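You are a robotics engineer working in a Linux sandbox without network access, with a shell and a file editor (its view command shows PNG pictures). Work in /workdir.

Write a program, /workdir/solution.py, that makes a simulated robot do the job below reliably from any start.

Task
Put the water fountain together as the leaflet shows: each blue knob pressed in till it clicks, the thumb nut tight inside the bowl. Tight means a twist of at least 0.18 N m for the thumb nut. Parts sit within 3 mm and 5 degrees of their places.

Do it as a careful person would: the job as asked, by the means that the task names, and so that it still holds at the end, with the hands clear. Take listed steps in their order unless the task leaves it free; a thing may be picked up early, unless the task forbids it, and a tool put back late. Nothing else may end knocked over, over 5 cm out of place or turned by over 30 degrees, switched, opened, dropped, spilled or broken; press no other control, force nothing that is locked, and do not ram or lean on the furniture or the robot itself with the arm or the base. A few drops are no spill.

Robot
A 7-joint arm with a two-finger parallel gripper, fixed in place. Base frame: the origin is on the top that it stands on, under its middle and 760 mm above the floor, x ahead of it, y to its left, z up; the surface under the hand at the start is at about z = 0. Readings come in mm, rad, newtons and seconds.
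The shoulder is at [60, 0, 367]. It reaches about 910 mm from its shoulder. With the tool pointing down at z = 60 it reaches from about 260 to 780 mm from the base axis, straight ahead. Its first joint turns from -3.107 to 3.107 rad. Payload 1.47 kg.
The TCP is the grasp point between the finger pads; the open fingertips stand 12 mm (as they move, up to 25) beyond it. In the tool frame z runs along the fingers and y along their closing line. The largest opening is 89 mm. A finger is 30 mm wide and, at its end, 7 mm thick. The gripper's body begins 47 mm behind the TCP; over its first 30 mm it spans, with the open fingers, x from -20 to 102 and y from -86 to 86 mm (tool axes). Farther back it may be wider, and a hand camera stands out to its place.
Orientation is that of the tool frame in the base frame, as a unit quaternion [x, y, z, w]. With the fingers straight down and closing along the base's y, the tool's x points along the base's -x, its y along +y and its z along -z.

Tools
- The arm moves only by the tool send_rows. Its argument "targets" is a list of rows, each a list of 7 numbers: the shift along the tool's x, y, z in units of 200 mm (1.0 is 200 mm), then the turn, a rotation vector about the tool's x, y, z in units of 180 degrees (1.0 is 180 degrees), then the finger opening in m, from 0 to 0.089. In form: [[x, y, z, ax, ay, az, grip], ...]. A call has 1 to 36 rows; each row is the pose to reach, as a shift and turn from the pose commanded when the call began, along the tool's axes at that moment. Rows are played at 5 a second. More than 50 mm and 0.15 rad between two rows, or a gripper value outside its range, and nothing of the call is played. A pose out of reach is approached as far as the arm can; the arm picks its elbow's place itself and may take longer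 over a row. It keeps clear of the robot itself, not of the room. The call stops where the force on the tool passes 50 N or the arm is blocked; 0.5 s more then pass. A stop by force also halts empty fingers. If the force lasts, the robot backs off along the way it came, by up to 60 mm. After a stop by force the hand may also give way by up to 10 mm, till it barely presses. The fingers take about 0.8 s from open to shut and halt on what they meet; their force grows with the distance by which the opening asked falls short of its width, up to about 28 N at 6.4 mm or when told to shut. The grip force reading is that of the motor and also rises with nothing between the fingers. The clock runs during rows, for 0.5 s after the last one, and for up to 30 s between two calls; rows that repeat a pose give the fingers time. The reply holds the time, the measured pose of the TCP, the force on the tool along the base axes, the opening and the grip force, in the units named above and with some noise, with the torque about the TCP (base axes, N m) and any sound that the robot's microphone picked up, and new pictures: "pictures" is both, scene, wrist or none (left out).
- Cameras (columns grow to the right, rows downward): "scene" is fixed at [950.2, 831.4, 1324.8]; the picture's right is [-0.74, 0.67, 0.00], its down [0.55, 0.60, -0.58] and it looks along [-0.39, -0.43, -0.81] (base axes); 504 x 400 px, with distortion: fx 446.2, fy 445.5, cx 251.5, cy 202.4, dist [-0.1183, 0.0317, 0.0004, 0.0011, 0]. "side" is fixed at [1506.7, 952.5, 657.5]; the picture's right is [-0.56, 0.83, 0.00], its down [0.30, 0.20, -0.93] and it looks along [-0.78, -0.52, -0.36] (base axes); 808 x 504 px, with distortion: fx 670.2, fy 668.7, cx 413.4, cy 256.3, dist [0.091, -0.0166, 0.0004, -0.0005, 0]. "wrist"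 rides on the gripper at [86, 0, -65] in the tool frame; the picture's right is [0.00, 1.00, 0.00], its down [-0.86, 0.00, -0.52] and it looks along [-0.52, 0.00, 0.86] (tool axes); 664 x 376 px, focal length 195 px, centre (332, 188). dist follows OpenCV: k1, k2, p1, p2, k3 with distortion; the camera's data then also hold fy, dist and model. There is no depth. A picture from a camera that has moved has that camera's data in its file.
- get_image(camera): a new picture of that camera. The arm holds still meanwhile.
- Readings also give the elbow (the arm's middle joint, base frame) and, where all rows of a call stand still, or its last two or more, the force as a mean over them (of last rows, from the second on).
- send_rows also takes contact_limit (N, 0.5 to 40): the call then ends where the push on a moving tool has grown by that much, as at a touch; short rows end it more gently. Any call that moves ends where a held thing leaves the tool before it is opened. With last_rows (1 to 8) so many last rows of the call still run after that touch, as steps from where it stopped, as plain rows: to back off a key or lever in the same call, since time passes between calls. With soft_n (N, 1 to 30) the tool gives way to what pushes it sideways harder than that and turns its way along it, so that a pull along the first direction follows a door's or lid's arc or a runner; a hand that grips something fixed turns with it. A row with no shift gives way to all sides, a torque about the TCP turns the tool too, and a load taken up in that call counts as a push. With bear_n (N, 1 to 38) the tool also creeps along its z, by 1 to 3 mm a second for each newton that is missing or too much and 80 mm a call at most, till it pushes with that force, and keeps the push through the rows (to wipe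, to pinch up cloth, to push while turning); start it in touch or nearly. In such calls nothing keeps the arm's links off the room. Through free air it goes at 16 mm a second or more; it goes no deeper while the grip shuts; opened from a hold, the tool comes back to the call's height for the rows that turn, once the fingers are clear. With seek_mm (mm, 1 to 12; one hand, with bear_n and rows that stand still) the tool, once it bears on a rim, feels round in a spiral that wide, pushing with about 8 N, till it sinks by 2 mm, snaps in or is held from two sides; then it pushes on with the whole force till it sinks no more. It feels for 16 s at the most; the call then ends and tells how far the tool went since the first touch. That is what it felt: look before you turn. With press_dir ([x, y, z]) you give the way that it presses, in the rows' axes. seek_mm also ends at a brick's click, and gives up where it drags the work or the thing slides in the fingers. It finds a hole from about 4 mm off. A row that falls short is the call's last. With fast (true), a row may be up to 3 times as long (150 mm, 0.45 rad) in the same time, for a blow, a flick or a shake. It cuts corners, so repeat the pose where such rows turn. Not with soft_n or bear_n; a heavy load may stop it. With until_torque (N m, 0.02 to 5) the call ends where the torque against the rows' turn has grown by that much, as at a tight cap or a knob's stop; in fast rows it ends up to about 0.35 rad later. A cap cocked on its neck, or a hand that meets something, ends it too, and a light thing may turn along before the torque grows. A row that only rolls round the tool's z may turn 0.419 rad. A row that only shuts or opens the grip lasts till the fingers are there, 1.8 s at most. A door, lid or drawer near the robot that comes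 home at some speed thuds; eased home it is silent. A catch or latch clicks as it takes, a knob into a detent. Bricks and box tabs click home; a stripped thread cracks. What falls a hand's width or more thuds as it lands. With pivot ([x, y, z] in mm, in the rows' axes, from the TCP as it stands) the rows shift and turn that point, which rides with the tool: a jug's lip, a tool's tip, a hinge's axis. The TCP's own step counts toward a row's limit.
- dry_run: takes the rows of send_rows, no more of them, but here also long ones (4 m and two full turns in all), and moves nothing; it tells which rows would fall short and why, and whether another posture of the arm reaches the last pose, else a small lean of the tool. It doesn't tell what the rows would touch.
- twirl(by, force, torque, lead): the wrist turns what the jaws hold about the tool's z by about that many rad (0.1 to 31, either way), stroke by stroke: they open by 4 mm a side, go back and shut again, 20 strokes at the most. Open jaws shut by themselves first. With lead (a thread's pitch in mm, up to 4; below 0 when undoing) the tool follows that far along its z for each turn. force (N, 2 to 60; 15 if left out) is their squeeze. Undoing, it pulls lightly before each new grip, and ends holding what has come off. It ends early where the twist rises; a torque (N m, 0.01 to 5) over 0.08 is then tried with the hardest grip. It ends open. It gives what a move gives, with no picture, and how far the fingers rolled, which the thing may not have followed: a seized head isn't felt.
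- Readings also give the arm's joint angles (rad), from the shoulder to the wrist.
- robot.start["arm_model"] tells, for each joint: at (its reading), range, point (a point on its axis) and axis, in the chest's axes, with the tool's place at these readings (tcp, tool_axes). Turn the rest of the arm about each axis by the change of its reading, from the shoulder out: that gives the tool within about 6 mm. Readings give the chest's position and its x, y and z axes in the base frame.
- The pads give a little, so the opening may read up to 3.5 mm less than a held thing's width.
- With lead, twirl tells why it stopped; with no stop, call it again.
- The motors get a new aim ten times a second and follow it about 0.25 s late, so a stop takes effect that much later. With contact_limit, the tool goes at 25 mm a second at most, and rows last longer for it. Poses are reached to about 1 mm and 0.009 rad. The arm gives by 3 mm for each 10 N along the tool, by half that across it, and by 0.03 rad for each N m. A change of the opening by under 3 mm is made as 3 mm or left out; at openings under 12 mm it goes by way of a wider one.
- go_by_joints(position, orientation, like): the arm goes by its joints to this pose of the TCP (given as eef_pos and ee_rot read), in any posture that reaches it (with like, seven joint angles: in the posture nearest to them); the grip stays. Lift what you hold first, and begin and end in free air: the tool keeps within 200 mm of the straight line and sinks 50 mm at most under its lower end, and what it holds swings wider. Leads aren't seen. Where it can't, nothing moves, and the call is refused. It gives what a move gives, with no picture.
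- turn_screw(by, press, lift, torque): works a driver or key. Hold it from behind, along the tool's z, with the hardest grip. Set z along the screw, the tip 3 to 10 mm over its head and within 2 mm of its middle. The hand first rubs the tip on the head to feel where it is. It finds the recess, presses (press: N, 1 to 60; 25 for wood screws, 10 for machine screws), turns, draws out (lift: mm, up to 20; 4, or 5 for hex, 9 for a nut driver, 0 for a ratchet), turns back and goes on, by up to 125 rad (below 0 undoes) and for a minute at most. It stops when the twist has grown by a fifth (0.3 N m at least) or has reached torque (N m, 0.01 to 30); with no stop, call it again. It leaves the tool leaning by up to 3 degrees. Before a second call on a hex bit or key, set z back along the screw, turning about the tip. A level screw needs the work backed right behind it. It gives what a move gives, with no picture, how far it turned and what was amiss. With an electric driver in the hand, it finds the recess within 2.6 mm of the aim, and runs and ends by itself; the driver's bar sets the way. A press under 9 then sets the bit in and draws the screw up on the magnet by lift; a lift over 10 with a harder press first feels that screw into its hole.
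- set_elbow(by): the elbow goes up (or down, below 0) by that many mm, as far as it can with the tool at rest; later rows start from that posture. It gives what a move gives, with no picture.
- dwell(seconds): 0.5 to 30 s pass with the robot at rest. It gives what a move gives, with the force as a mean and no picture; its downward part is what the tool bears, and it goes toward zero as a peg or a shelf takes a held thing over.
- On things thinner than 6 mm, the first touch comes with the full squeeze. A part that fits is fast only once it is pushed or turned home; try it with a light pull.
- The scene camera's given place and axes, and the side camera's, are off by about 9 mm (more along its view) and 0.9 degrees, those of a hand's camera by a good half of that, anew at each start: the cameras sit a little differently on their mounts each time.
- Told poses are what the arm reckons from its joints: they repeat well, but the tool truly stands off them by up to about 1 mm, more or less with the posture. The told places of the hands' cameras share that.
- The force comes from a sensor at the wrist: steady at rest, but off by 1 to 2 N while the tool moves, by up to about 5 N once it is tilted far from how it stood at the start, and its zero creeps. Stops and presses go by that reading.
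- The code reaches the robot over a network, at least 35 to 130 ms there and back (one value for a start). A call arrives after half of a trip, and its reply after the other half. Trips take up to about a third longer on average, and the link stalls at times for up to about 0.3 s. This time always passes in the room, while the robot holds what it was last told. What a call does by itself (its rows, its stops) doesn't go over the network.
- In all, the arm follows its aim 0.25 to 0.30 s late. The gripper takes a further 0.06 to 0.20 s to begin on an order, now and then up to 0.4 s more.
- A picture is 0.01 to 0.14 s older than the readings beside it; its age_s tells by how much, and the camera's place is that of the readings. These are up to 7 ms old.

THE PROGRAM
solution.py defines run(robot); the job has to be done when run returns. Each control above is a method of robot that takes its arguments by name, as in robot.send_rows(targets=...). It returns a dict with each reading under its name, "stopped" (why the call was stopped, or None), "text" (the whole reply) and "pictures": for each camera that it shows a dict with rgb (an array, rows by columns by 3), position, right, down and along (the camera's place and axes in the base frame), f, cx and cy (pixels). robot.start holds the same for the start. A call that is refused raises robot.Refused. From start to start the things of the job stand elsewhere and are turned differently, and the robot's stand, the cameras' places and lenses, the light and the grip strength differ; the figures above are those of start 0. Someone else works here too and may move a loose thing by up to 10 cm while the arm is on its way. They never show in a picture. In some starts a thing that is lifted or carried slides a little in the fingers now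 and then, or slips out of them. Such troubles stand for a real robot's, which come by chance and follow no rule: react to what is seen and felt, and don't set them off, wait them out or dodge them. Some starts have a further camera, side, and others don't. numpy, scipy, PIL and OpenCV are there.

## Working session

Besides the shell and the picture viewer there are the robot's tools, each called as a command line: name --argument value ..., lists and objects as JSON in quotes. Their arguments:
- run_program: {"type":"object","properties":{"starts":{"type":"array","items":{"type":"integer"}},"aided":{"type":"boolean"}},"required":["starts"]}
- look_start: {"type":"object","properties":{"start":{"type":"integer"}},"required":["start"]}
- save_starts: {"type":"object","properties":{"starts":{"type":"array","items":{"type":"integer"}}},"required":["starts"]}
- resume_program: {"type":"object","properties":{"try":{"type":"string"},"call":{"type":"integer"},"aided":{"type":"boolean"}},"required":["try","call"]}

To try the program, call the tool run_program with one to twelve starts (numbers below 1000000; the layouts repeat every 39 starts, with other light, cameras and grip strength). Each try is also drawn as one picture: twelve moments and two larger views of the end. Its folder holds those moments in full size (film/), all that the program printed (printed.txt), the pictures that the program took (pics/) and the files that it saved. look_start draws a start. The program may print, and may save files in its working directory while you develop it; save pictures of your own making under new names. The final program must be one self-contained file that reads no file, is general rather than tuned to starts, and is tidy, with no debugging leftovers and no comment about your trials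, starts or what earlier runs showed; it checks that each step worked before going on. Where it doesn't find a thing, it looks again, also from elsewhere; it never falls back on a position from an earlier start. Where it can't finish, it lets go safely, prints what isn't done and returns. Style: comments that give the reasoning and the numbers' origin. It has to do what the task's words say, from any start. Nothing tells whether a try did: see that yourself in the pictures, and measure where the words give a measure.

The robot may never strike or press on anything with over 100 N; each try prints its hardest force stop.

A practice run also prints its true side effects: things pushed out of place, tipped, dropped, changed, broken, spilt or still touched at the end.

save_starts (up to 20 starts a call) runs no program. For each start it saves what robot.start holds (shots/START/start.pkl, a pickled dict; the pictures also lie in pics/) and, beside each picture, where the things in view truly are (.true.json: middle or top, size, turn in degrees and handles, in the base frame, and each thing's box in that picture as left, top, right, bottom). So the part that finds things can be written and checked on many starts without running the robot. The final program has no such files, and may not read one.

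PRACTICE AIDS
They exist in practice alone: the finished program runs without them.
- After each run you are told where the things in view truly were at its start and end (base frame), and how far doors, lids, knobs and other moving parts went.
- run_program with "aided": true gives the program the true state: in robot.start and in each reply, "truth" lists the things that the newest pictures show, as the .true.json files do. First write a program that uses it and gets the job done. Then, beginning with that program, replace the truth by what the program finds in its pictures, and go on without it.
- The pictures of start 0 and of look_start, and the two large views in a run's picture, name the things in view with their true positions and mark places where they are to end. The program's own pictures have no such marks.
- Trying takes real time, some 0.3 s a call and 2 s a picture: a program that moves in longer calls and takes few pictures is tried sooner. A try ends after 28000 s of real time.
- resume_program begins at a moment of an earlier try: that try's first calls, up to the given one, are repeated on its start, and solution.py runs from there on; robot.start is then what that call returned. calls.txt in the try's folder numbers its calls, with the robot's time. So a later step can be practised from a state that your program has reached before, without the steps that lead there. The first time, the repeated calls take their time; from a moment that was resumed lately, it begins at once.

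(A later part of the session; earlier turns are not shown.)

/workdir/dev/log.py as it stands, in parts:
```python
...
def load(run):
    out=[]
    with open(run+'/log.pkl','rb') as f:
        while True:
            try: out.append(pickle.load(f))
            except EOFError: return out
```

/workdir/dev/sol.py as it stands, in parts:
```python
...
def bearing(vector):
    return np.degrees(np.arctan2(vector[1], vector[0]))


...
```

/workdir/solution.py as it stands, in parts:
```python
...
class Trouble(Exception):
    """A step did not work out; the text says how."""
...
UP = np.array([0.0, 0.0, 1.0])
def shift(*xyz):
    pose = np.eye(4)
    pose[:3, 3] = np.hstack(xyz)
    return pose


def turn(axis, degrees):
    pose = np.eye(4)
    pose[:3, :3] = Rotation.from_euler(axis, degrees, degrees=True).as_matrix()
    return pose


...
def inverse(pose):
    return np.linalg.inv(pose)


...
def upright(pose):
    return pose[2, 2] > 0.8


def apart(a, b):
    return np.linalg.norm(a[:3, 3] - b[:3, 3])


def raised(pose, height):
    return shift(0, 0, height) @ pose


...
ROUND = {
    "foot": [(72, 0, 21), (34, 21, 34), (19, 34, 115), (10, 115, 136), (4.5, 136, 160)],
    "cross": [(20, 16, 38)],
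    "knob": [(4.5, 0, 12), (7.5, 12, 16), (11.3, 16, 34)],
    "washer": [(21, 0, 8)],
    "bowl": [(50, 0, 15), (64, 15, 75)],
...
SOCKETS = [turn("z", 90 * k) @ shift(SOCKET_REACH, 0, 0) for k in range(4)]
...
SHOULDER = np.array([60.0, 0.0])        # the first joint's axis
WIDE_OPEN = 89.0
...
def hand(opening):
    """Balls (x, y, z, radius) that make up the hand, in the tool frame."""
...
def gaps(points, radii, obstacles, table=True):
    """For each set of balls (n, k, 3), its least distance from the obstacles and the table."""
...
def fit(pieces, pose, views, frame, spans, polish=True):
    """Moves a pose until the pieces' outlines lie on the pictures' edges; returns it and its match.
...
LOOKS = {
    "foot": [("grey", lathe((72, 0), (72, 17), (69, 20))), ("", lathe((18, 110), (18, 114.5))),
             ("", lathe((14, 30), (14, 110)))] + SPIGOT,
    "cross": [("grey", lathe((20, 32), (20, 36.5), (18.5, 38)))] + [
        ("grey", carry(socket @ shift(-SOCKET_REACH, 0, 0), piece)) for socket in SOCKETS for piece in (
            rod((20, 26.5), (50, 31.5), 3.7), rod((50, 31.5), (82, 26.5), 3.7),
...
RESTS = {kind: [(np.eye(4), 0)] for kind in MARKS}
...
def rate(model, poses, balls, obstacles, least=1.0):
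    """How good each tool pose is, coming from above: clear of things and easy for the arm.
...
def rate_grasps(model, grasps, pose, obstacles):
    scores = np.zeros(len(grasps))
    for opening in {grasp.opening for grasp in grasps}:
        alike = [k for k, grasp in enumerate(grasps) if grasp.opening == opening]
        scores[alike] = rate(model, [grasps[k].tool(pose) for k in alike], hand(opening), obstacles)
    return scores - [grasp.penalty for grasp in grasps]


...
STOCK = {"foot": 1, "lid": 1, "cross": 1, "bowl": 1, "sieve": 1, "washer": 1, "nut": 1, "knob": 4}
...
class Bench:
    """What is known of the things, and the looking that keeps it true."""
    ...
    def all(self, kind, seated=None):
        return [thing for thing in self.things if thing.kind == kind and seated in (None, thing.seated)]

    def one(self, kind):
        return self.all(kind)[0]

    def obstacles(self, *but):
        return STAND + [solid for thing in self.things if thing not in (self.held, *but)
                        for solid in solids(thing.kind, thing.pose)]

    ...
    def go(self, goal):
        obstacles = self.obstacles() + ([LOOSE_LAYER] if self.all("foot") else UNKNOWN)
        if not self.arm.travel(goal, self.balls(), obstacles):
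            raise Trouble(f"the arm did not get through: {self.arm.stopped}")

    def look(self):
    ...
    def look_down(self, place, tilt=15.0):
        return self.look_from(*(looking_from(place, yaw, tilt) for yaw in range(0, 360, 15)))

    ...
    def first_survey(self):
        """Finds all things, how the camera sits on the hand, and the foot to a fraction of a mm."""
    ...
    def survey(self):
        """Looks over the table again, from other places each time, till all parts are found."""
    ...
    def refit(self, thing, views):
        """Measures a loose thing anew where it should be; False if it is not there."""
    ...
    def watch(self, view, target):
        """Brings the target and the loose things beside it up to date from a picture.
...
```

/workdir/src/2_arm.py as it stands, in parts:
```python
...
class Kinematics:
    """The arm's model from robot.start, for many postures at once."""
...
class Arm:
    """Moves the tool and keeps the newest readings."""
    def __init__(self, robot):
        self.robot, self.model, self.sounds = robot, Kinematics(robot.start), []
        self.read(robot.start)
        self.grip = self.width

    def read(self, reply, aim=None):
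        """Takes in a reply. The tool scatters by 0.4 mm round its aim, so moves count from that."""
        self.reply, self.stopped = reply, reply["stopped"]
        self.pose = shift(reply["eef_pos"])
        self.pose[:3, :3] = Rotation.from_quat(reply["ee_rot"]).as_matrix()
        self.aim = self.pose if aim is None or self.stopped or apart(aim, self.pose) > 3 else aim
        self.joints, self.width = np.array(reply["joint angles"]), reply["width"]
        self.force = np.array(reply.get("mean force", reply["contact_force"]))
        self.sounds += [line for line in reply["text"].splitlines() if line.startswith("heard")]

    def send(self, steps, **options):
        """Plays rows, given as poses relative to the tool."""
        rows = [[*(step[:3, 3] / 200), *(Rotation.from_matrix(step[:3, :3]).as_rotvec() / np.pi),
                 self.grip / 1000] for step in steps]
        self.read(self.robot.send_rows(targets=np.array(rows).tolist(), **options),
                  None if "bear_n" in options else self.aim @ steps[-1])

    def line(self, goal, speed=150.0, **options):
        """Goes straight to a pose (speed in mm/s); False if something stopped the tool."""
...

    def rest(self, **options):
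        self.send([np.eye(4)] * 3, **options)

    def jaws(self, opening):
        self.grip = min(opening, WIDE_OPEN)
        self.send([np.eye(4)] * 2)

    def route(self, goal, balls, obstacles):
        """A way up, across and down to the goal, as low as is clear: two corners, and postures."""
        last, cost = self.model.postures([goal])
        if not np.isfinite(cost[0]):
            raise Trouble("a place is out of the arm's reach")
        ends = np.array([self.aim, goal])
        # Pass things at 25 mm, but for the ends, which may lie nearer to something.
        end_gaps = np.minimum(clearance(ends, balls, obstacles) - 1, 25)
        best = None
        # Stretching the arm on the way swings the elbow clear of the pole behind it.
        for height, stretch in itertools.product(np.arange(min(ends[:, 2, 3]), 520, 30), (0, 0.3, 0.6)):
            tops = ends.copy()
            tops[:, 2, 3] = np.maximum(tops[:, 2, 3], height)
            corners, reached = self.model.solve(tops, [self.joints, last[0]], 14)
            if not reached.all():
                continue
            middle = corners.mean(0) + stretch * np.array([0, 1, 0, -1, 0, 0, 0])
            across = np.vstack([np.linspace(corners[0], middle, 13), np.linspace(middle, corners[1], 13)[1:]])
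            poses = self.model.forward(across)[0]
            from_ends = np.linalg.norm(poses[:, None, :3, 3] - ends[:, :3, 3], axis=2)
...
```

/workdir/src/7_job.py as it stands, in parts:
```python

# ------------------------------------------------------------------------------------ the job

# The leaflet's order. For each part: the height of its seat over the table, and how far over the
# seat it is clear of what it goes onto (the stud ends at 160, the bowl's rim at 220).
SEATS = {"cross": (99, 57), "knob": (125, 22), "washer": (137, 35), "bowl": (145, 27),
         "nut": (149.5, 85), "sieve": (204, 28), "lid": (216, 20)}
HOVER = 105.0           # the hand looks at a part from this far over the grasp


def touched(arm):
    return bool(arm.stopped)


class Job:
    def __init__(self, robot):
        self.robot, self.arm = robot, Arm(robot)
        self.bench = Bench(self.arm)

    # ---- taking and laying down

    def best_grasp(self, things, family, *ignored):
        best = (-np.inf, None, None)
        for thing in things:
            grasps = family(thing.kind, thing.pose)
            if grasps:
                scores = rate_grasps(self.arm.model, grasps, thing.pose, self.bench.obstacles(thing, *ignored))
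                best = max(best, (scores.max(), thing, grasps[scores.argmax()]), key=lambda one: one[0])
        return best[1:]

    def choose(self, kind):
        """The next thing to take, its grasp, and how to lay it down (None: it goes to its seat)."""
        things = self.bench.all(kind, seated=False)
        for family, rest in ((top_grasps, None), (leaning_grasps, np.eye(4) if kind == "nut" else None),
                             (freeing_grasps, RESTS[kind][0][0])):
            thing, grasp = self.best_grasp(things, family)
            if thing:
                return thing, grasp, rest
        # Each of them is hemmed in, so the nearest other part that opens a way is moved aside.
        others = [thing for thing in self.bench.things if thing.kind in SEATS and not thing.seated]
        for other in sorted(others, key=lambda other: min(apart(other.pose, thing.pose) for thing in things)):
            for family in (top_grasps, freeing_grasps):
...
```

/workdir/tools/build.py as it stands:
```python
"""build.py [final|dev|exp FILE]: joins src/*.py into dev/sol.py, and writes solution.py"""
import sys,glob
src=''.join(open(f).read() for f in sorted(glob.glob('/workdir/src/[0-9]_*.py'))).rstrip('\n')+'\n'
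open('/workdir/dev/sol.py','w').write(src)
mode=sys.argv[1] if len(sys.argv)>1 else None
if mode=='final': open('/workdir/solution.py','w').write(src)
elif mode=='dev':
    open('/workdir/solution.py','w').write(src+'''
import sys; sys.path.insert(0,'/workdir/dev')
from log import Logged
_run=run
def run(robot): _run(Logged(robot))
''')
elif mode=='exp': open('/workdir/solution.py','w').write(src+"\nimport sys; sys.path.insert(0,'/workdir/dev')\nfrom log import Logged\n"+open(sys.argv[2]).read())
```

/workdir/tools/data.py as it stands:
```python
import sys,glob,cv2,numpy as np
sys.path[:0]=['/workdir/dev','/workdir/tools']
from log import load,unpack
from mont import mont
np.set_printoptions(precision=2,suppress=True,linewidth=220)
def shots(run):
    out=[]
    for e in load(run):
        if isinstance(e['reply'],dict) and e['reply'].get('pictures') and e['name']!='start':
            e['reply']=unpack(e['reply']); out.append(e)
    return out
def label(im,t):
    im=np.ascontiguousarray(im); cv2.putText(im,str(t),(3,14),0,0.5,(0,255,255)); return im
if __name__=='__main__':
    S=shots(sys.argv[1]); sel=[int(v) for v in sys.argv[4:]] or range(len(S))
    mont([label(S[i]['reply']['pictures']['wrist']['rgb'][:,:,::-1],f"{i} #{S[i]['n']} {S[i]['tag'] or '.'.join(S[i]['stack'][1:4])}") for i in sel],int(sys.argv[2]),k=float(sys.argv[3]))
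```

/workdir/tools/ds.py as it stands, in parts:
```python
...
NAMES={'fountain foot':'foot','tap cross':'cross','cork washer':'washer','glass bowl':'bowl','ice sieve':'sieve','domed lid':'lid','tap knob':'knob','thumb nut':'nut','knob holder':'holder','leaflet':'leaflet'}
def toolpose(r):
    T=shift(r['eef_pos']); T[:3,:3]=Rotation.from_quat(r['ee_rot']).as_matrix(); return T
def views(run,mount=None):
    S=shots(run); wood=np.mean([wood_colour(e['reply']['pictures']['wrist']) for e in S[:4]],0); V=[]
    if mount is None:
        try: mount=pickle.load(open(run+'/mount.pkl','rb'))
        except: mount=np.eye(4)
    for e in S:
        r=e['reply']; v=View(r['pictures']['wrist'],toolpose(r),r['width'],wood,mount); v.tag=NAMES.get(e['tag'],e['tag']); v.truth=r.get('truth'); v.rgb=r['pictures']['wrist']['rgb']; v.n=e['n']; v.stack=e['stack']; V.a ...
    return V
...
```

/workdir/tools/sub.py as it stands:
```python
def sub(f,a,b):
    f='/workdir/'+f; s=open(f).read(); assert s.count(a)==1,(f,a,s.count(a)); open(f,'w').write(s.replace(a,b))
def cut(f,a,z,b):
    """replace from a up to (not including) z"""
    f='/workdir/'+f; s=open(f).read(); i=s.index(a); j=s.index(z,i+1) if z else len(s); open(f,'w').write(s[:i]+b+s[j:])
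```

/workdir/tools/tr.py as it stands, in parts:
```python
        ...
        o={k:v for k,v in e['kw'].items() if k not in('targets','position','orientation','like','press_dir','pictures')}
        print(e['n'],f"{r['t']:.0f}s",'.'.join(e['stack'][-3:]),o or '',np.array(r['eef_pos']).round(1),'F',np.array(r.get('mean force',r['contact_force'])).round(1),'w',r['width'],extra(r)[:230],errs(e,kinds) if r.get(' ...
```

```bash
cd /workdir && python - <<'E'
import sys; sys.path.insert(0,'/workdir/tools')
from ds import *
for run in sorted(glob.glob('runs/01[5-6]_*')):
    L=[e for e in load(run) if isinstance(e['reply'],dict)]
    M=np.array([e['reply']['moment'] for e in L if 'look' in e['stack'] and e['state'] and not any(t[3] for t in e['state']['things'])])
    print(run, M.mean(0), M.std(0), len(M))
for run in ('runs/016_start2','runs/016_start9'):
  for e in load(run):
    if 'screw' in e['stack']: print(e['n'],e['name'],e['reply']['moment'],round(bearing(toolpose(e['reply'])[:3,0]),1),e['reply']['width'],e['reply']['finger_force'],e['reply']["joints allow a turn about the tool's z of"])
E
```

```text
runs/015_start12 [ 0.04  0.06 -0.  ] [0.03 0.04 0.03] 24
runs/015_start2 [-0.01  0.01  0.01] [0.03 0.03 0.03] 40
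runs/015_start5 [-0.    0.02 -0.01] [0.03 0.04 0.03] 29
runs/015_start9 [-0.04  0.04 -0.  ] [0.04 0.03 0.03] 40
runs/016_start2 [-0.01  0.01  0.01] [0.03 0.03 0.02] 43
runs/016_start9 [-0.04  0.03  0.  ] [0.04 0.03 0.02] 43
311 send_rows [-0.06, 0.01, 0.02] 20.3 29.5 27.6 [3.142, -3.316]Traceback (most recent call last):
  File "<stdin>", line 9, in <module>
KeyError: "joints allow a turn about the tool's z of"
```

```bash
cd /workdir && python - <<'E'
import sys; sys.path.insert(0,'/workdir/tools')
from ds import *
for run in ('runs/016_start2','runs/016_start9'):
  for e in load(run):
    if 'screw' in e['stack']: print(e['n'],e['name'],e['reply']['moment'],round(bearing(toolpose(e['reply'])[:3,0]),1),e['reply']['width'],e['reply']['finger_force'],e['reply']['eef_pos'])
E
```

```text
311 send_rows [-0.06, 0.01, 0.02] 20.3 29.5 27.6 [380.7, 149.9, 211.3]
312 twirl [-0.02, -0.01, 0.01] 20.5 44.5 0.1 [381.5, 150.1, 208.3]
313 twirl [-0.04, -0.02, 0.01] 20.4 44.5 0.2 [380.8, 150.2, 205.3]
314 twirl [0.0, 0.01, 0.01] -155.8 44.0 0.1 [380.4, 149.8, 201.9]
315 twirl [-0.05, 0.02, 0.01] 16.0 44.0 0.1 [380.8, 149.9, 201.8]
316 send_rows [0.05, 0.01, 0.16] 16.0 28.8 28.5 [380.8, 149.9, 201.8]
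317 send_rows [-0.25, -0.15, -0.18] 16.0 28.8 28.1 [380.8, 149.9, 201.8]
318 send_rows [-0.04, 0.01, 0.37] 13.6 28.8 27.9 [380.8, 149.8, 201.6]
319 send_rows [-0.11, -0.03, 0.23] 13.6 28.8 27.8 [380.8, 149.8, 201.6]
320 send_rows [0.25, 0.09, 0.34] 13.3 28.8 28.5 [380.8, 149.8, 201.6]
321 send_rows [-0.27, -0.1, 0.03] 13.2 28.8 27.9 [380.8, 149.8, 201.6]
322 send_rows [0.02, 0.03, 0.47] 10.7 29.2 27.5 [380.9, 149.8, 201.6]
323 send_rows [0.03, 0.09, 0.35] 10.6 29.2 28.2 [380.9, 149.8, 201.6]
324 send_rows [0.34, 0.14, 0.43] 10.3 29.2 28.3 [380.9, 149.8, 201.6]
325 send_rows [-0.04, 0.05, 0.33] 10.2 29.2 27.9 [380.9, 149.8, 201.6]
315 send_rows [-0.12, 0.14, 0.01] 5.2 29.6 28.0 [372.2, 47.5, 211.5]
316 twirl [-0.09, 0.05, -0.01] -174.5 44.5 0.0 [371.9, 47.1, 210.1]
317 twirl [-0.05, 0.07, -0.01] -174.3 44.5 0.1 [372.0, 47.3, 209.1]
318 twirl [-0.1, 0.06, -0.01] 165.5 44.5 0.1 [371.5, 47.7, 206.8]
319 twirl [-0.04, 0.05, 0.0] 51.6 44.5 0.0 [372.1, 47.8, 206.0]
320 send_rows [-0.26, -0.03, -0.14] 51.6 28.9 28.2 [372.1, 47.8, 206.0]
321 send_rows [-0.2, 0.12, -0.06] 51.6 28.9 27.9 [372.1, 47.8, 206.0]
322 send_rows [-0.1, 0.01, 0.52] 49.3 29.1 27.7 [372.4, 48.1, 206.0]
323 send_rows [-0.19, 0.01, 0.23] 49.2 29.1 27.5 [372.4, 48.1, 206.0]
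324 send_rows [0.02, -0.01, 0.45] 49.0 29.1 28.0 [372.4, 48.1, 206.0]
325 send_rows [-0.05, 0.05, 0.41] 49.0 29.1 27.8 [372.4, 48.1, 206.0]
```

```bash
cd /workdir && cat > /tmp/e.py <<'E'
import sys; sys.path.insert(0,'/workdir/tools')
from sub import *
sub('src/2_arm.py','''        self.robot, self.model, self.sounds = robot, Kinematics(robot.start), []
''','''        self.robot, self.model, self.sounds = robot, Kinematics(robot.start), []
        self.holding = 0.0                      # the width of what the fingers hold
''')
sub('src/2_arm.py','''if line.startswith("heard")]
''','''if line.startswith("heard")]
        if self.holding and (self.width < self.holding - 3 or "left the tool" in reply["text"]):
            self.holding = 0.0
            raise Trouble("a part slipped out of the fingers")
''')
sub('src/2_arm.py','''    def rest(self, **options):
        self.send([np.eye(4)] * 3, **options)

    def jaws(self, opening):
        self.grip = min(opening, WIDE_OPEN)
        self.send([np.eye(4)] * 2)
''','''    def jaws(self, opening):
        self.grip, self.holding = min(opening, WIDE_OPEN), 0.0
        self.send([np.eye(4)] * 2)

    def press(self, newtons, **options):
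        """Bears straight down with a force."""
        self.send([np.eye(4)] * 10, bear_n=newtons, press_dir=(-self.pose[2, :3]).tolist(), **options)

    def twirl(self, **options):
        """Turns what is between the fingers stroke by stroke; returns how far they rolled (rad)."""
        self.holding = 0.0
        self.read(self.robot.twirl(**options))
        self.grip = self.width
        return self.reply["fingers rolled"]

    def twist(self):
        """The mean moment about the vertical: on a tight nut, single readings scatter by 0.1 N m."""
        moments = []
        for _ in range(6):
            self.send([np.eye(4)])
            moments.append(self.reply["moment"][2])
        return np.mean(moments)
''')
open('/workdir/src/7_job.py','w').write('''

# ------------------------------------------------------------------------------------ the job

# The leaflet's order. For each part: the height of its seat over the table, and how far over the
# seat it is clear of what it goes onto (the stud ends at 160, the bowl's rim at 220). The nut's
# seat is where it sinks to on the stud's end, 8 mm or 6.4 turns over where it gets tight.
SEATS = {"cross": (99, 57), "knob": (125, 22), "washer": (137, 35), "bowl": (145, 27),
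         "nut": (157.5, 77), "sieve": (204, 28), "lid": (216, 20)}
HOVER = 105.0           # the hand looks at a part from this far over the grasp
HOME = 2.5              # a part that stops less than this over its seat has gone on
PITCH = 1.25            # of the stud's M8 thread
TIGHT = 0.33            # N m: well over the 0.18 asked, and under the 0.6 at which the foot turns


def laid(kind, pose):
    """How a part rests when it is put aside."""
    return np.eye(4) if upright(pose) and kind != "knob" else RESTS[kind][0][0]


class Job:
    def __init__(self, robot):
        self.arm = Arm(robot)
        self.bench, self.grasp = Bench(self.arm), None

    # ---- taking and laying down

    def best_grasp(self, things, family, *ignored):
        best = (-np.inf, None, None)
        for thing in things:
            grasps = family(thing.kind, thing.pose)
            if grasps:
                scores = rate_grasps(self.arm.model, grasps, thing.pose, self.bench.obstacles(thing, *ignored))
                best = max(best, (scores.max(), thing, grasps[scores.argmax()]), key=lambda one: one[0])
        return best[1:]

    def choose(self, kind):
        """The next thing to take, its grasp, and how to lay it down (None: it goes to its seat)."""
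        things = self.bench.all(kind, seated=False)
        for family, rest in ((top_grasps, None), (leaning_grasps, np.eye(4) if kind == "nut" else None),
                             (freeing_grasps, RESTS[kind][0][0])):
            thing, grasp = self.best_grasp(things, family)
            if thing:
                return thing, grasp, rest
        # Each of them is hemmed in, so the nearest other part that opens a way is moved aside.
        others = [thing for thing in self.bench.things if thing.kind in SEATS and not thing.seated]
        for other in sorted(others, key=lambda other: min(apart(other.pose, thing.pose) for thing in things)):
            for family in (top_grasps, freeing_grasps):
                thing, grasp = self.best_grasp([other], family)
                if thing and any(self.best_grasp(things, way, other)[0] for way in (top_grasps, freeing_grasps)):
                    return thing, grasp, laid(thing.kind, thing.pose)
        raise Trouble(f"the fingers cannot get at the {kind}")

    def still_good(self, thing, grasp, planned):
        if thing not in self.bench.things or apart(grasp.tool(thing.pose), planned) > 15:
            return False
        tool = grasp.tool(thing.pose)
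        return (tool[:3, :3].T @ planned[:3, :3]).trace() > 2.9 and np.isfinite(
            rate(self.arm.model, [tool], hand(grasp.opening), self.bench.obstacles(thing), least=0)[0])

    def take(self, thing, grasp):
        """Takes a part and lifts it; False if a close look calls for another plan."""
        arm, bench, planned = self.arm, self.bench, grasp.tool(thing.pose)
        bench.go(raised(planned, HOVER))
        arm.jaws(grasp.opening)
        bench.watch(bench.look(), thing)
        if not self.still_good(thing, grasp, planned):
            return False
        arm.line(raised(grasp.tool(thing.pose), HOVER))
        if not arm.line(raised(grasp.tool(thing.pose), 35), contact_limit=6):
            raise Trouble(f"the hand met something over the {thing.kind}")
        if not bench.refit(thing, [bench.look()]) or not self.still_good(thing, grasp, planned):
            arm.line(raised(arm.aim, HOVER - 35))
            return False
        tool = grasp.tool(thing.pose)
        arm.line(raised(tool, 35))
        if not arm.line(tool, contact_limit=6) and apart(arm.pose, tool) > 2:
            raise Trouble(f"the fingers met something beside the {thing.kind}")
        arm.jaws(0)
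        if abs(arm.width - grasp.width) > 3:
            raise Trouble(f"the fingers closed to {arm.width:.0f} mm on the {thing.kind}")
        arm.holding, bench.held, bench.hold, self.grasp = arm.width, thing, grasp.hold, grasp
        if not arm.line(raised(arm.aim, HOVER), speed=80):
            raise Trouble(f"the {thing.kind} did not come up: {arm.stopped}")
        return True

    def best_place(self, poses, obstacles, penalties=0.0):
        """Of some poses for the held part, the index of the one that suits the arm best."""
        tools = [pose @ inverse(self.bench.hold) for pose in poses]
        scores = rate(self.arm.model, tools, hand(self.grasp.opening), obstacles, least=0) - penalties
        return int(scores.argmax()) if np.isfinite(scores.max()) else None

    def lower(self, pose, clear):
        """Brings the held part over a pose, and down from where it is clear until it touches."""
        tool = pose @ inverse(self.bench.hold)
        self.bench.go(raised(tool, clear + 25))
        self.bench.look()
        self.arm.sounds.clear()
        self.arm.line(raised(tool, -3), speed=15, contact_limit=4)

    def excess(self, pose):
        """How far the held part still is over a pose. If it seems to be, it may have slid in the fingers."""
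        bench = self.bench
        view = bench.look()
        print(" excess", bench.held.kind, round(bench.held.pose[2, 3] - pose[2, 3], 1), self.arm.force)
        return bench.held.pose[2, 3] - pose[2, 3]

    def release(self, pose, rise):
        arm, bench = self.arm, self.bench
        bench.held.pose, bench.held = pose, None
        arm.jaws(self.grasp.opening)
        arm.line(raised(arm.aim, rise), speed=80)

    def lay_down(self, rest):
        """Sets the held part down where it has the most room, with its lower end towards the arm."""
        arm, bench = self.arm, self.bench
        spots = bench.one("foot").pose[:3, 3] + [
            (x, y, 20) for x in range(-50, 240, 28) for y in range(-400, 401, 40)]
        room = np.minimum(gaps(spots[:, None], np.array([170.0]), bench.obstacles(), table=False), 0)
        merit = (room - 0.4 * np.abs(np.linalg.norm(spots[:, :2] - SHOULDER, axis=1) - 480)
                 - 0.05 * np.linalg.norm(spots - arm.pose[:3, 3], axis=1))
        for spot in spots[np.argsort(-merit)[:8], :2]:
            yaws = np.arange(-180, 180, 15)
            poses = [shift(spot, 0) @ turn("z", bearing(SHOULDER - spot) + yaw) @ rest for yaw in yaws]
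            best = self.best_place(poses, bench.obstacles(), 0 if upright(rest) else (yaws / 60) ** 2)
            if best is not None:
                break
        else:
            raise Trouble(f"there is no room to lay the {bench.held.kind} down")
        self.lower(poses[best], HOVER - 25)
        self.excess(poses[best])
        self.release(poses[best], HOVER)

    # ---- putting together

    def seats(self, kind):
        """The poses in which a part may sit, one for each way that it can be turned."""
        bench, height = self.bench, SEATS[kind][0]
        bases = [bench.one("foot").pose]
        if kind == "knob":
            cross = bench.one("cross").pose @ shift(0, 0, -SEATS["cross"][0])
            bases = [cross @ socket for socket in SOCKETS if all(
                apart(raised(cross @ socket, height), knob.pose) > 30 for knob in bench.all("knob", seated=True))]
        return [base @ shift(0, 0, height) @ turn("z", yaw) for base in bases
                for yaw in range(0, 360, 90 if kind == "cross" else 15)]

    def settle(self, seat):
        """Bears on the held part; while that leaves it on a rim, feels round for the way in."""
        for newtons, options in ((7 if self.bench.held.kind == "knob" else 4, {}),
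                                 (8, {"seek_mm": 3}), (8, {"seek_mm": 6})):
            self.arm.press(newtons, **options)
            if self.excess(seat) < HOME:
                return
            if self.bench.held.kind == "bowl" and self.excess(seat) < 10:
                return
        raise Trouble(f"the {self.bench.held.kind} did not go on")

    def click(self):
        """Presses a knob harder step by step, so that it gets no more force than it needs."""
        for newtons in range(10, 39, 4):
            self.arm.press(newtons)
            if any("snap" in sound or "click" in sound for sound in self.arm.sounds):
                print(" snap", newtons)
                return
        raise Trouble("a knob did not click")

    def tighten(self):
        """Turns the nut on in small steps; True once it holds the twist."""
        arm = self.arm
        arm.jaws(0)
        for _ in range(15):
            arm.send([turn("z", 1), turn("z", 2)] + [turn("z", 2)] * 2)
            twist = arm.twist()
            print(" twist", round(twist, 2))
            if twist > TIGHT:
                return True
        return False

    def screw(self):
        rolled = 0.0
        for _ in range(10):
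            rolled += self.arm.twirl(by=4 * np.pi, force=20, torque=0.25, lead=PITCH)
            if self.arm.stopped and self.tighten():
                print(" rolled", rolled)
                return
        raise Trouble("the nut does not get tight")

    def seat(self):
        arm, bench, thing = self.arm, self.bench, self.bench.held
        kind, seats = thing.kind, self.seats(thing.kind)
        fountain = [] if kind == "knob" else [other for other in bench.things if other.seated]
        best = self.best_place([raised(seat, 3) for seat in seats], bench.obstacles(*fountain))
        if best is None:
            raise Trouble(f"the arm cannot bring the {kind} to its seat")
        seat, clear = seats[best], SEATS[kind][1]
        self.lower(seat, clear)
        self.settle(seat)
        if kind == "knob":
            self.click()
        if kind == "nut":
            self.screw()
        self.release(seat, 30)
        thing.seated = True
        side = bench.look()
        arm.line(raised(arm.aim, clear))
        side = bench.look()
        top = bench.look_down(bench.one("foot").pose[:3, 3] + (seat[2, 3] + ROUND[kind][-1][2] + 175) * UP, 25)
        if kind in ("cross", "knob"):
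            cross = bench.one("cross")
            found = fit(LOOKS["cross"], cross.pose, [top], cross.pose, (2, 2, 0, 0, 0, 5))[0]
            cross.pose = shift(cross.pose[:3, 3]) @ turn("z", bearing(found[:3, 0]))

    def recover(self):
        """After a mishap: gets the hand clear and empty, and looks at everything anew."""
        arm, bench = self.arm, self.bench
        if not arm.holding:
            bench.held = None
            arm.jaws(arm.width + 8)
        arm.line(raised(arm.aim, HOVER), speed=60)
        if arm.holding:
            self.lay_down(laid(bench.held.kind, arm.pose @ bench.hold))
        bench.survey()

    def step(self, kind):
        """Does the next thing towards getting a part of this kind on."""
        if len(self.bench.all(kind)) < STOCK[kind]:
            self.bench.survey()
        thing, grasp, rest = self.choose(kind)
        if not self.take(thing, grasp):
            print("replan", kind)
        elif rest is None:
            self.seat()
        else:
            self.lay_down(rest)

    def assemble(self):
        self.bench.first_survey()
        for kind in SEATS:
            upset = False
            for _ in range(6 + 3 * STOCK[kind]):
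                try:
                    if upset:
                        self.recover()
                    upset = False
                    self.step(kind)
                except Trouble as trouble:
                    print(f"Starting over with the {kind}: {trouble}.")
                    upset = True
                if len(self.bench.all(kind, seated=True)) == STOCK[kind]:
                    break
            else:
                raise Trouble(f"the {kind} is not on")


def run(robot):
    job = Job(robot)
    try:
        job.assemble()
        print("The fountain is put together.")
    except Trouble as trouble:
        print("Not done:", trouble)
''')
E
python /tmp/e.py && python tools/build.py dev && python -c "import ast;ast.parse(open('/workdir/solution.py').read())"
```

```text
(no output)
```

run_program --starts '[2,9,12]' --aided true

```text
start 2: the program ran to its end; ended at 929 s after 476 calls; force stops 0; side effects: none; picture: runs/017_start2/film.png
truly, at the start (base frame, mm): fountain foot middle [381.0, 150.0, 80.0], turned 94.0 degrees; tap cross middle [424.0, -53.0, 19.0], turned 151.0 degrees; cork washer middle [382.0, -336.0, 4.0], turned -137.0 degrees; glass bowl middle [245.0, -180.0, 38.0], turned 90.0 degrees; ice sieve middle [385.0, 475.0, 16.0], turned 90.0 degrees; domed lid middle [423.0, 323.0, 33.0], turned 94.0 degrees; tap knob middle [296.0, 346.0, 12.0], turned 47.0 degrees; tap knob middle [297.0, 298.0, 12.0], turned -175.0 degrees; tap knob middle [382.0, 591.0, 12.0], turned -15.0 degrees; tap knob middle [329.0, 579.0, 12.0], turned 14.0 degrees; thumb nut middle [232.0, -362.0, 16.0], turned 125.0 degrees
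truly, at the end (base frame, mm): fountain foot middle [380.0, 150.0, 80.0], turned 94.0 degrees; tap cross middle [381.0, 150.0, 118.0], turned -176.0 degrees; cork washer middle [381.0, 149.0, 141.0], turned -74.0 degrees; glass bowl middle [380.0, 150.0, 182.0], turned -116.0 degrees; ice sieve middle [381.0, 149.0, 220.0], turned 33.0 degrees; domed lid middle [381.0, 150.0, 248.0], turned 80.0 degrees; tap knob middle [289.0, 144.0, 142.0], turned 93.0 degrees; tap knob middle [473.0, 156.0, 142.0], turned -42.0 degrees; tap knob middle [387.0, 58.0, 142.0], turned -25.0 degrees; tap knob middle [375.0, 242.0, 142.0], turned 34.0 degrees; thumb nut middle [380.0, 150.0, 174.0], turned -55.0 degrees
 excess cross -0.3 [ 0.05 -0.07  0.27]
 excess knob -1.2 [-0.24  2.49  5.43]
 snap 14
 excess knob -1.9 [ 0.77 -1.54  6.42]
 snap 14
 excess knob -2.8 [1.45 1.03 6.92]
 snap 14
 excess knob 4.6 [4.17 0.23 6.18]
 excess knob -2.2 [ 0.67 -0.04  3.48]
 snap 18
 excess washer -0.5 [-0.92 -0.06  3.12]
 excess bowl -0.4 [-0.06 -0.24  0.6 ]
 excess nut -0.2 [-0.26  0.33  0.63]
 excess nut -0.3 [1.03 1.06 4.33]
 twist 0.2
 twist 0.17
 twist 0.23
 twist 0.17
 twist 0.12
 twist 0.0
 twist 0.09
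 twist 0.22
 twist 0.2
 twist 0.29
 twist 0.38
 rolled 37.873
Starting over with the sieve: a part slipped out of the fingers.
 excess sieve 2.6 [-0.7  -0.03  2.94]
 excess sieve -0.7 [-3.66  5.45  8.28]
 excess lid -0.0 [-0.41 -0.05  2.91]
The fountain is put together.

start 9: the program ran to its end; ended at 1242 s after 615 calls; force stops 0; side effects: none; picture: runs/017_start9/film.png
truly, at the start (base frame, mm): fountain foot middle [372.0, 48.0, 80.0], turned 92.0 degrees; tap cross middle [390.0, -165.0, 19.0], turned 137.0 degrees; cork washer middle [473.0, -494.0, 4.0], turned 137.0 degrees; glass bowl middle [253.0, -256.0, 38.0], turned 84.0 degrees; ice sieve middle [385.0, 375.0, 16.0], turned 90.0 degrees; domed lid middle [430.0, 212.0, 33.0], turned 90.0 degrees; tap knob middle [311.0, 272.0, 12.0], turned 127.0 degrees; tap knob middle [269.0, 225.0, 12.0], turned 64.0 degrees; tap knob middle [260.0, 551.0, 12.0], turned 84.0 degrees; tap knob middle [319.0, 477.0, 12.0], turned 65.0 degrees; thumb nut middle [259.0, -410.0, 16.0], turned 124.0 degrees
truly, at the end (base frame, mm): fountain foot middle [372.0, 47.0, 80.0], turned 92.0 degrees; tap cross middle [372.0, 47.0, 118.0], turned -178.0 degrees; cork washer middle [373.0, 46.0, 141.0], turned -177.0 degrees; glass bowl middle [373.0, 46.0, 182.0], turned 171.0 degrees; ice sieve middle [373.0, 47.0, 220.0], turned 47.0 degrees; domed lid middle [374.0, 46.0, 248.0], turned 59.0 degrees; tap knob middle [370.0, 139.0, 142.0], turned 32.0 degrees; tap knob middle [464.0, 50.0, 142.0], turned -52.0 degrees; tap knob middle [375.0, -45.0, 142.0], turned -63.0 degrees; tap knob middle [281.0, 44.0, 142.0], turned 92.0 degrees; thumb nut middle [372.0, 47.0, 174.0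], turned -92.0 degrees
 excess cross -0.1 [-0.06  0.49  0.18]
 excess knob -2.7 [-0.57  0.15  6.46]
 snap 18
 excess knob -2.0 [-0.34  1.24  5.93]
 snap 22
 excess knob -2.1 [-0.73  0.02  6.27]
 snap 22
 excess knob -2.4 [-2.4   0.51  5.41]
 snap 14
 excess washer 3.7 [ 0.33  0.15 -0.27]
 excess washer 0.4 [ 1.87 -2.13 -1.12]
replan bowl
replan bowl
 excess bowl 4.1 [0.77 1.21 1.85]
 excess bowl 4.0 [0.71 1.11 1.87]
 excess nut 1.2 [0.   0.27 0.  ]
 excess nut 0.4 [-1.46  0.56  2.11]
 twist 0.4
 rolled 38.082
 excess sieve 2.3 [ 0.51 -0.25  3.12]
Starting over with the lid: a part slipped out of the fingers.
Starting over with the lid: the arm has no clear way.
Starting over with the lid: the arm has no clear way.
Starting over with the lid: the arm has no clear way.
Starting over with the lid: the arm has no clear way.
Starting over with the lid: the arm has no clear way.
Starting over with the lid: the arm has no clear way.
Starting over with the lid: the arm has no clear way.
Starting over with the lid: the arm has no clear way.
Not done: the lid is not on

start 12: the program ran to its end; ended at 500 s after 313 calls; force stops 0; side effects: none; picture: runs/017_start12/film.png
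truly, at the start (base frame, mm): fountain foot middle [394.0, 103.0, 80.0], turned 92.0 degrees; tap cross middle [475.0, -128.0, 19.0], turned 153.0 degrees; cork washer middle [271.0, -183.0, 4.0], turned 99.0 degrees; glass bowl middle [261.0, -357.0, 38.0], turned 11.0 degrees; ice sieve middle [368.0, 450.0, 16.0], turned 94.0 degrees; domed lid middle [430.0, 262.0, 33.0], turned 90.0 degrees; tap knob middle [334.0, 331.0, 12.0], turned 70.0 degrees; tap knob middle [256.0, 293.0, 12.0], turned 66.0 degrees; tap knob middle [359.0, 566.0, 12.0], turned -8.0 degrees; tap knob middle [312.0, 591.0, 12.0], turned -7.0 degrees; thumb nut middle [394.0, -345.0, 16.0], turned -19.0 degrees; knob holder middle [260.0, 440.0, 10.0], turned 180.0 degrees
truly, at the end (base frame, mm): fountain foot middle [394.0, 103.0, 80.0], turned 92.0 degrees; tap cross middle [394.0, 103.0, 118.0], turned -178.0 degrees; cork washer middle [395.0, 102.0, 141.0], turned -109.0 degrees; glass bowl middle [261.0, -357.0, 38.0], turned 11.0 degrees; ice sieve middle [368.0, 450.0, 16.0], turned 94.0 degrees; domed lid middle [430.0, 262.0, 33.0], turned 90.0 degrees; tap knob middle [302.0, 99.0, 142.0], turned 91.0 degrees; tap knob middle [486.0, 106.0, 142.0], turned 71.0 degrees; tap knob middle [398.0, 11.0, 142.0], turned -28.0 degrees; tap knob middle [391.0, 195.0, 142.0], turned 33.0 degrees; thumb nut middle [394.0, -345.0, 16.0], turned -19.0 degrees
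 excess cross 17.5 [-2.7  -0.67  0.73]
 excess cross 0.3 [ 0.71 -0.55 -3.08]
 excess knob -2.7 [-0.76  1.03  6.73]
 snap 14
 excess knob -2.7 [-1.12 -1.    6.42]
 snap 26
 excess knob -1.9 [-2.37 -1.36  6.04]
 snap 14
Starting over with the knob: the fingers cannot get at the knob.
 excess knob -2.5 [-1.19 -0.31  7.51]
 snap 14
 excess washer 21.7 [-2.47 -0.8   5.02]
 excess washer 0.1 [-0.1  -0.4   0.28]
replan bowl
replan bowl
replan bowl
replan bowl
replan bowl
replan bowl
replan bowl
replan bowl
replan bowl
Not done: the bowl is not on
```

View /workdir/runs/017_start9/film.png

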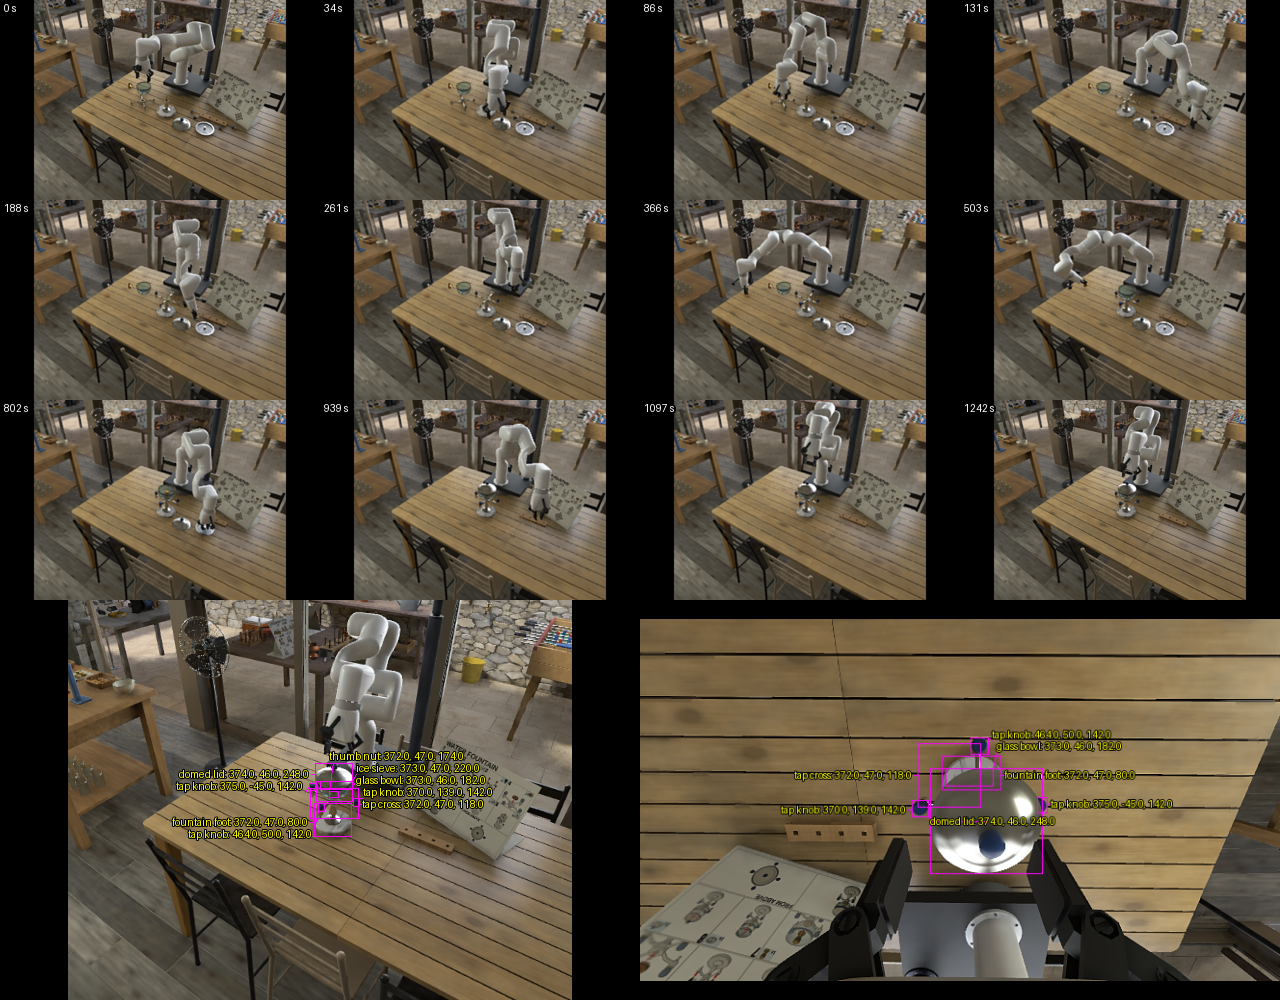

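```bash
cd /workdir && cat > tools/slips.py <<'E'
"""slips.py RUNGLOB: where slips happened and where the part ended"""
import sys; sys.path.insert(0,'/workdir/tools')
from ds import *
for run in sorted(r for a in sys.argv[1:] for r in glob.glob(a)):
    L=[e for e in load(run) if isinstance(e['reply'],dict)]
    for i,e in enumerate(L):
        r=e['reply']
        if 'left the tool' in r['text'] or 'thud' in r['text']:
            h=[t for t in e['state']['things'] if t[3]]
            print(run[5:],e['n'],f"{r['t']:.0f}s",'.'.join(e['stack'][-3:]),[t[0] for t in h],'from',L[i-1]['reply']['eef_pos'],'at',r['eef_pos'],[l[:60] for l in r['text'].split('\n') if l.startswith(('heard','stopped'))])
            if h:
                k=h[0][0]
                for f in L[i+1:i+60]:
                    T=[t for t in f['reply'].get('truth') or [] if NAMES[t['name']]==k and np.linalg.norm(np.subtract(t['centre'][:2],r['eef_pos'][:2]))<250]
                    if T and f['reply'].get('pictures'): print('    then',f['n'],[(t['centre'],t['tilt']) for t in T]); break
E
python tools/slips.py 'runs/01[5-7]_*'; python tools/tr.py runs/017_start9 440 470 lid | cut -c1-200
```

```text
015_start12 158 260s travel.line.send ['knob'] from [329.1, 317.6, 133.3] at [328.6, 317.3, 222.6] ['heard: thud', 'stopped in row 4: the held thing left the tool; the commande']
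017_start2 402 792s take.line.send ['sieve'] from [385.1, 474.5, 36.8] at [384.8, 474.2, 121.3] ['stopped in row 6: the held thing left the tool; the commande']
    then 407 [([382.0, 480.0, 16.0], 0)]
440 949s tour.go.travel  [393.7  70.4 344.7] F [ 0.4  0.5 -0.5] w 26.0  
441 950s tour.look.send  [393.8  70.7 344.7] F [ 0.5  0.5 -0.6] w 26.0  
442 952s recover.jaws.send  [394.3  69.8 344.9] F [ 0.5  0.6 -0.4] w 34.1  
443 954s recover.line.send  [393.2  70.  449.9] F [ 0.6  0.6 -0.5] w 34.1  
444 956s tour.go.travel  [403.6 282.1 419.6] F [ 0.5  0.3 -0.5] w 34.1  
445 957s tour.go.travel  [265.4 503.3 344.7] F [ 0.1  0.4 -0.3] w 34.1  
446 958s tour.look.send  [265.8 503.  344.9] F [ 0.5  0.4 -0.5] w 34.1  
447 960s tour.go.travel  [333.3 228.9 344.7] F [-0.2  0.1 -0.6] w 34.1  
448 961s tour.look.send  [333.6 230.3 344.9] F [ 0.5  0.5 -0.5] w 34.1  
449 962s tour.go.travel  [362.9  80.3 349. ] F [ 0.2  0.3 -0.5] w 34.1  
450 964s tour.go.travel  [333.3 -40.7 345.3] F [ 0.6  0.2 -0.6] w 34.1  
451 965s tour.look.send  [333.5 -40.2 345.3] F [ 0.5  0.4 -0.6] w 34.1  
452 967s tour.go.travel  [ 464.5 -275.   394.4] F [ 0.3  0.4 -0.5] w 34.1  
453 970s tour.go.travel  [ 257.6 -313.1  345.2] F [ 0.7  0.2 -0.8] w 34.1  
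454 971s tour.look.send  [ 255.9 -312.8  345. ] F [ 0.6  0.4 -0.8] w 34.1  
455 973s tour.go.travel  [ 338.7 -308.8  322.2] F [ 0.7  0.4 -0.7] w 34.1  
456 974s tour.go.travel  [ 431.2 -275.3  292. ] F [ 0.5  0.3 -0.6] w 34.1  
457 976s tour.go.travel  [ 524.2 -206.3  253.6] F [ 0.3  0.4 -0.6] w 34.1  
458 977s tour.go.travel  [597.7 -98.5 205. ] F [ 0.6  0.5 -0.6] w 34.1  
459 978s tour.look.send  [597.4 -98.9 205.1] F [ 0.3  0.4 -0.3] w 34.1  
460 980s tour.go.travel  [623.4  72.9 204. ] F [ 0.5  0.4 -0.7] w 34.1  
461 981s tour.go.travel  [597.4 249.6 205.2] F [ 0.7  0.5 -0.5] w 34.1  
462 982s tour.look.send  [597.3 249.4 205.7] F [ 0.8  0.5 -0.6] w 34.1  
463 985s tour.go.travel  [498.2 467.7 268.4] F [ 0.6  0.5 -0.5] w 34.1  
464 988s tour.go.travel  [326.  612.4 344.8] F [ 0.7  0.5 -0.5] w 34.1  
465 989s tour.look.send  [326.  612.4 344.7] F [ 0.7  0.5 -0.5] w 34.1  
466 990s tour.go.travel  [384.7 482.4 360.6] F [ 0.4  0.5 -0.2] w 34.1  
467 993s tour.go.travel  [393.8 340.5 344.8] F [ 0.6  0.5 -0.1] w 34.1  
468 993s tour.look.send  [393.9 340.4 344.8] F [ 0.6  0.3 -0.2] w 34.1  
469 995s tour.go.travel  [393.7  69.9 345.3] F [ 0.6  0.9 -0.1] w 34.1  
470 996s tour.look.send  [393.8  70.6 345. ] F [ 0.5  0.6 -0.3] w 34.1  
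```

```bash
cd /workdir && python tools/tr.py runs/017_start9 385 412 lid sieve bowl| cut -c1-260
```

```text
385 862s recover.line.send  [372.   47.5 437.5] F [ 0.   0.5 -0.7] w 17.9  
386 864s tour.go.travel  [406.6 261.  405.7] F [ 0.2  0.5 -0.9] w 17.9  
387 865s tour.go.travel  [264.9 503.5 344.4] F [ 0.3  0.6 -0.7] w 17.9  
388 866s tour.look.send  [266.3 503.1 345.2] F [ 0.2  0.6 -0.7] w 17.9  sieve[ 0.7 -0.4 -0. ] t0 bowl[ 0.7 -1.4 -0.5] t0
389 868s tour.go.travel  [334.1 229.7 344.9] F [ 0.5  0.9 -0.6] w 17.9  
390 869s tour.look.send  [333.7 230.  344.7] F [ 0.3  0.7 -0.6] w 17.9  sieve[ 0.7 -0.4 -0. ] t0 bowl[ 0.7 -1.4 -0.5] t0
391 870s tour.go.travel  [363.4  80.7 348.3] F [ 0.4  0.8 -0.4] w 17.9  
392 872s tour.go.travel  [333.3 -40.2 344.7] F [ 0.3  0.6 -0.7] w 17.9  
393 873s tour.look.send  [333.6 -39.8 344.9] F [ 0.3  0.5 -0.7] w 17.9  sieve[ 0.7 -0.4 -0. ] t0 bowl[ 0.7 -1.4 -0.5] t0
394 876s tour.go.travel  [ 464.1 -274.9  394.5] F [ 0.3  0.4 -0.4] w 17.9  
395 877s tour.go.travel  [ 255.5 -311.8  345.3] F [ 0.6  0.7 -0.5] w 17.9  
396 878s tour.look.send  [ 256.5 -312.5  344.4] F [ 0.5  0.6 -0.5] w 17.9  sieve[ 0.7 -0.4 -0. ] t0 bowl[ 0.7 -1.4 -0.5] t0
397 880s tour.go.travel  [ 338.8 -308.4  322.5] F [ 0.   0.7 -0.5] w 17.9  
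398 881s tour.go.travel  [ 431.9 -275.6  292.4] F [ 0.3  0.2 -0.5] w 17.9  
399 883s tour.go.travel  [ 523.8 -205.9  253.5] F [ 0.1  0.6 -0.4] w 17.9  
400 884s tour.go.travel  [597.4 -98.4 204.6] F [ 0.7  0.9 -0.2] w 17.9  
401 885s tour.look.send  [597.5 -99.4 204.9] F [ 0.6  0.3 -0.4] w 17.9  sieve[ 0.7 -0.4 -0. ] t0 bowl[ 0.7 -1.4 -0.5] t0
402 887s tour.go.travel  [623.7  72.6 203.6] F [ 0.6  0.5 -0.4] w 17.9  
403 889s tour.go.travel  [597.2 249.3 204.8] F [ 0.6  0.2 -0.4] w 17.9  
404 890s tour.look.send  [597.5 249.4 204.9] F [ 0.6  0.3 -0.3] w 17.9  sieve[ 0.7 -0.4 -0. ] t0 bowl[ 0.7 -1.4 -0.5] t0
405 893s tour.go.travel  [498.4 468.  268.7] F [ 0.3  0.4 -0.6] w 17.9  
406 894s tour.go.travel  [326.  612.8 345. ] F [ 0.8  0.5 -0.4] w 17.9  
407 895s tour.look.send  [326.2 612.8 344.7] F [ 0.7  0.4 -0.3] w 17.9  sieve[ 0.7 -0.4 -0. ] t0 bowl[ 0.7 -1.4 -0.5] t0
408 897s tour.go.travel  [384.4 482.5 361.2] F [ 0.9  0.3 -0.5] w 17.9  
409 898s tour.go.travel  [393.7 339.4 344.9] F [ 0.4  0.5 -0.5] w 17.9  
410 899s tour.look.send  [393.7 339.8 344.9] F [ 0.4  0.6 -0.5] w 17.9  sieve[ 0.7 -0.4 -0. ] t0 bowl[ 0.7 -1.4 -0.5] t0
411 901s tour.go.travel  [393.4  69.4 345.1] F [ 0.6  0.6 -0.5] w 17.9  
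412 902s tour.look.send  [393.6  69.9 345.2] F [ 0.6  0.6 -0.5] w 17.9  sieve[ 0.7 -0.4 -0. ] t0 bowl[ 0.7 -1.4 -0.5] t0
```

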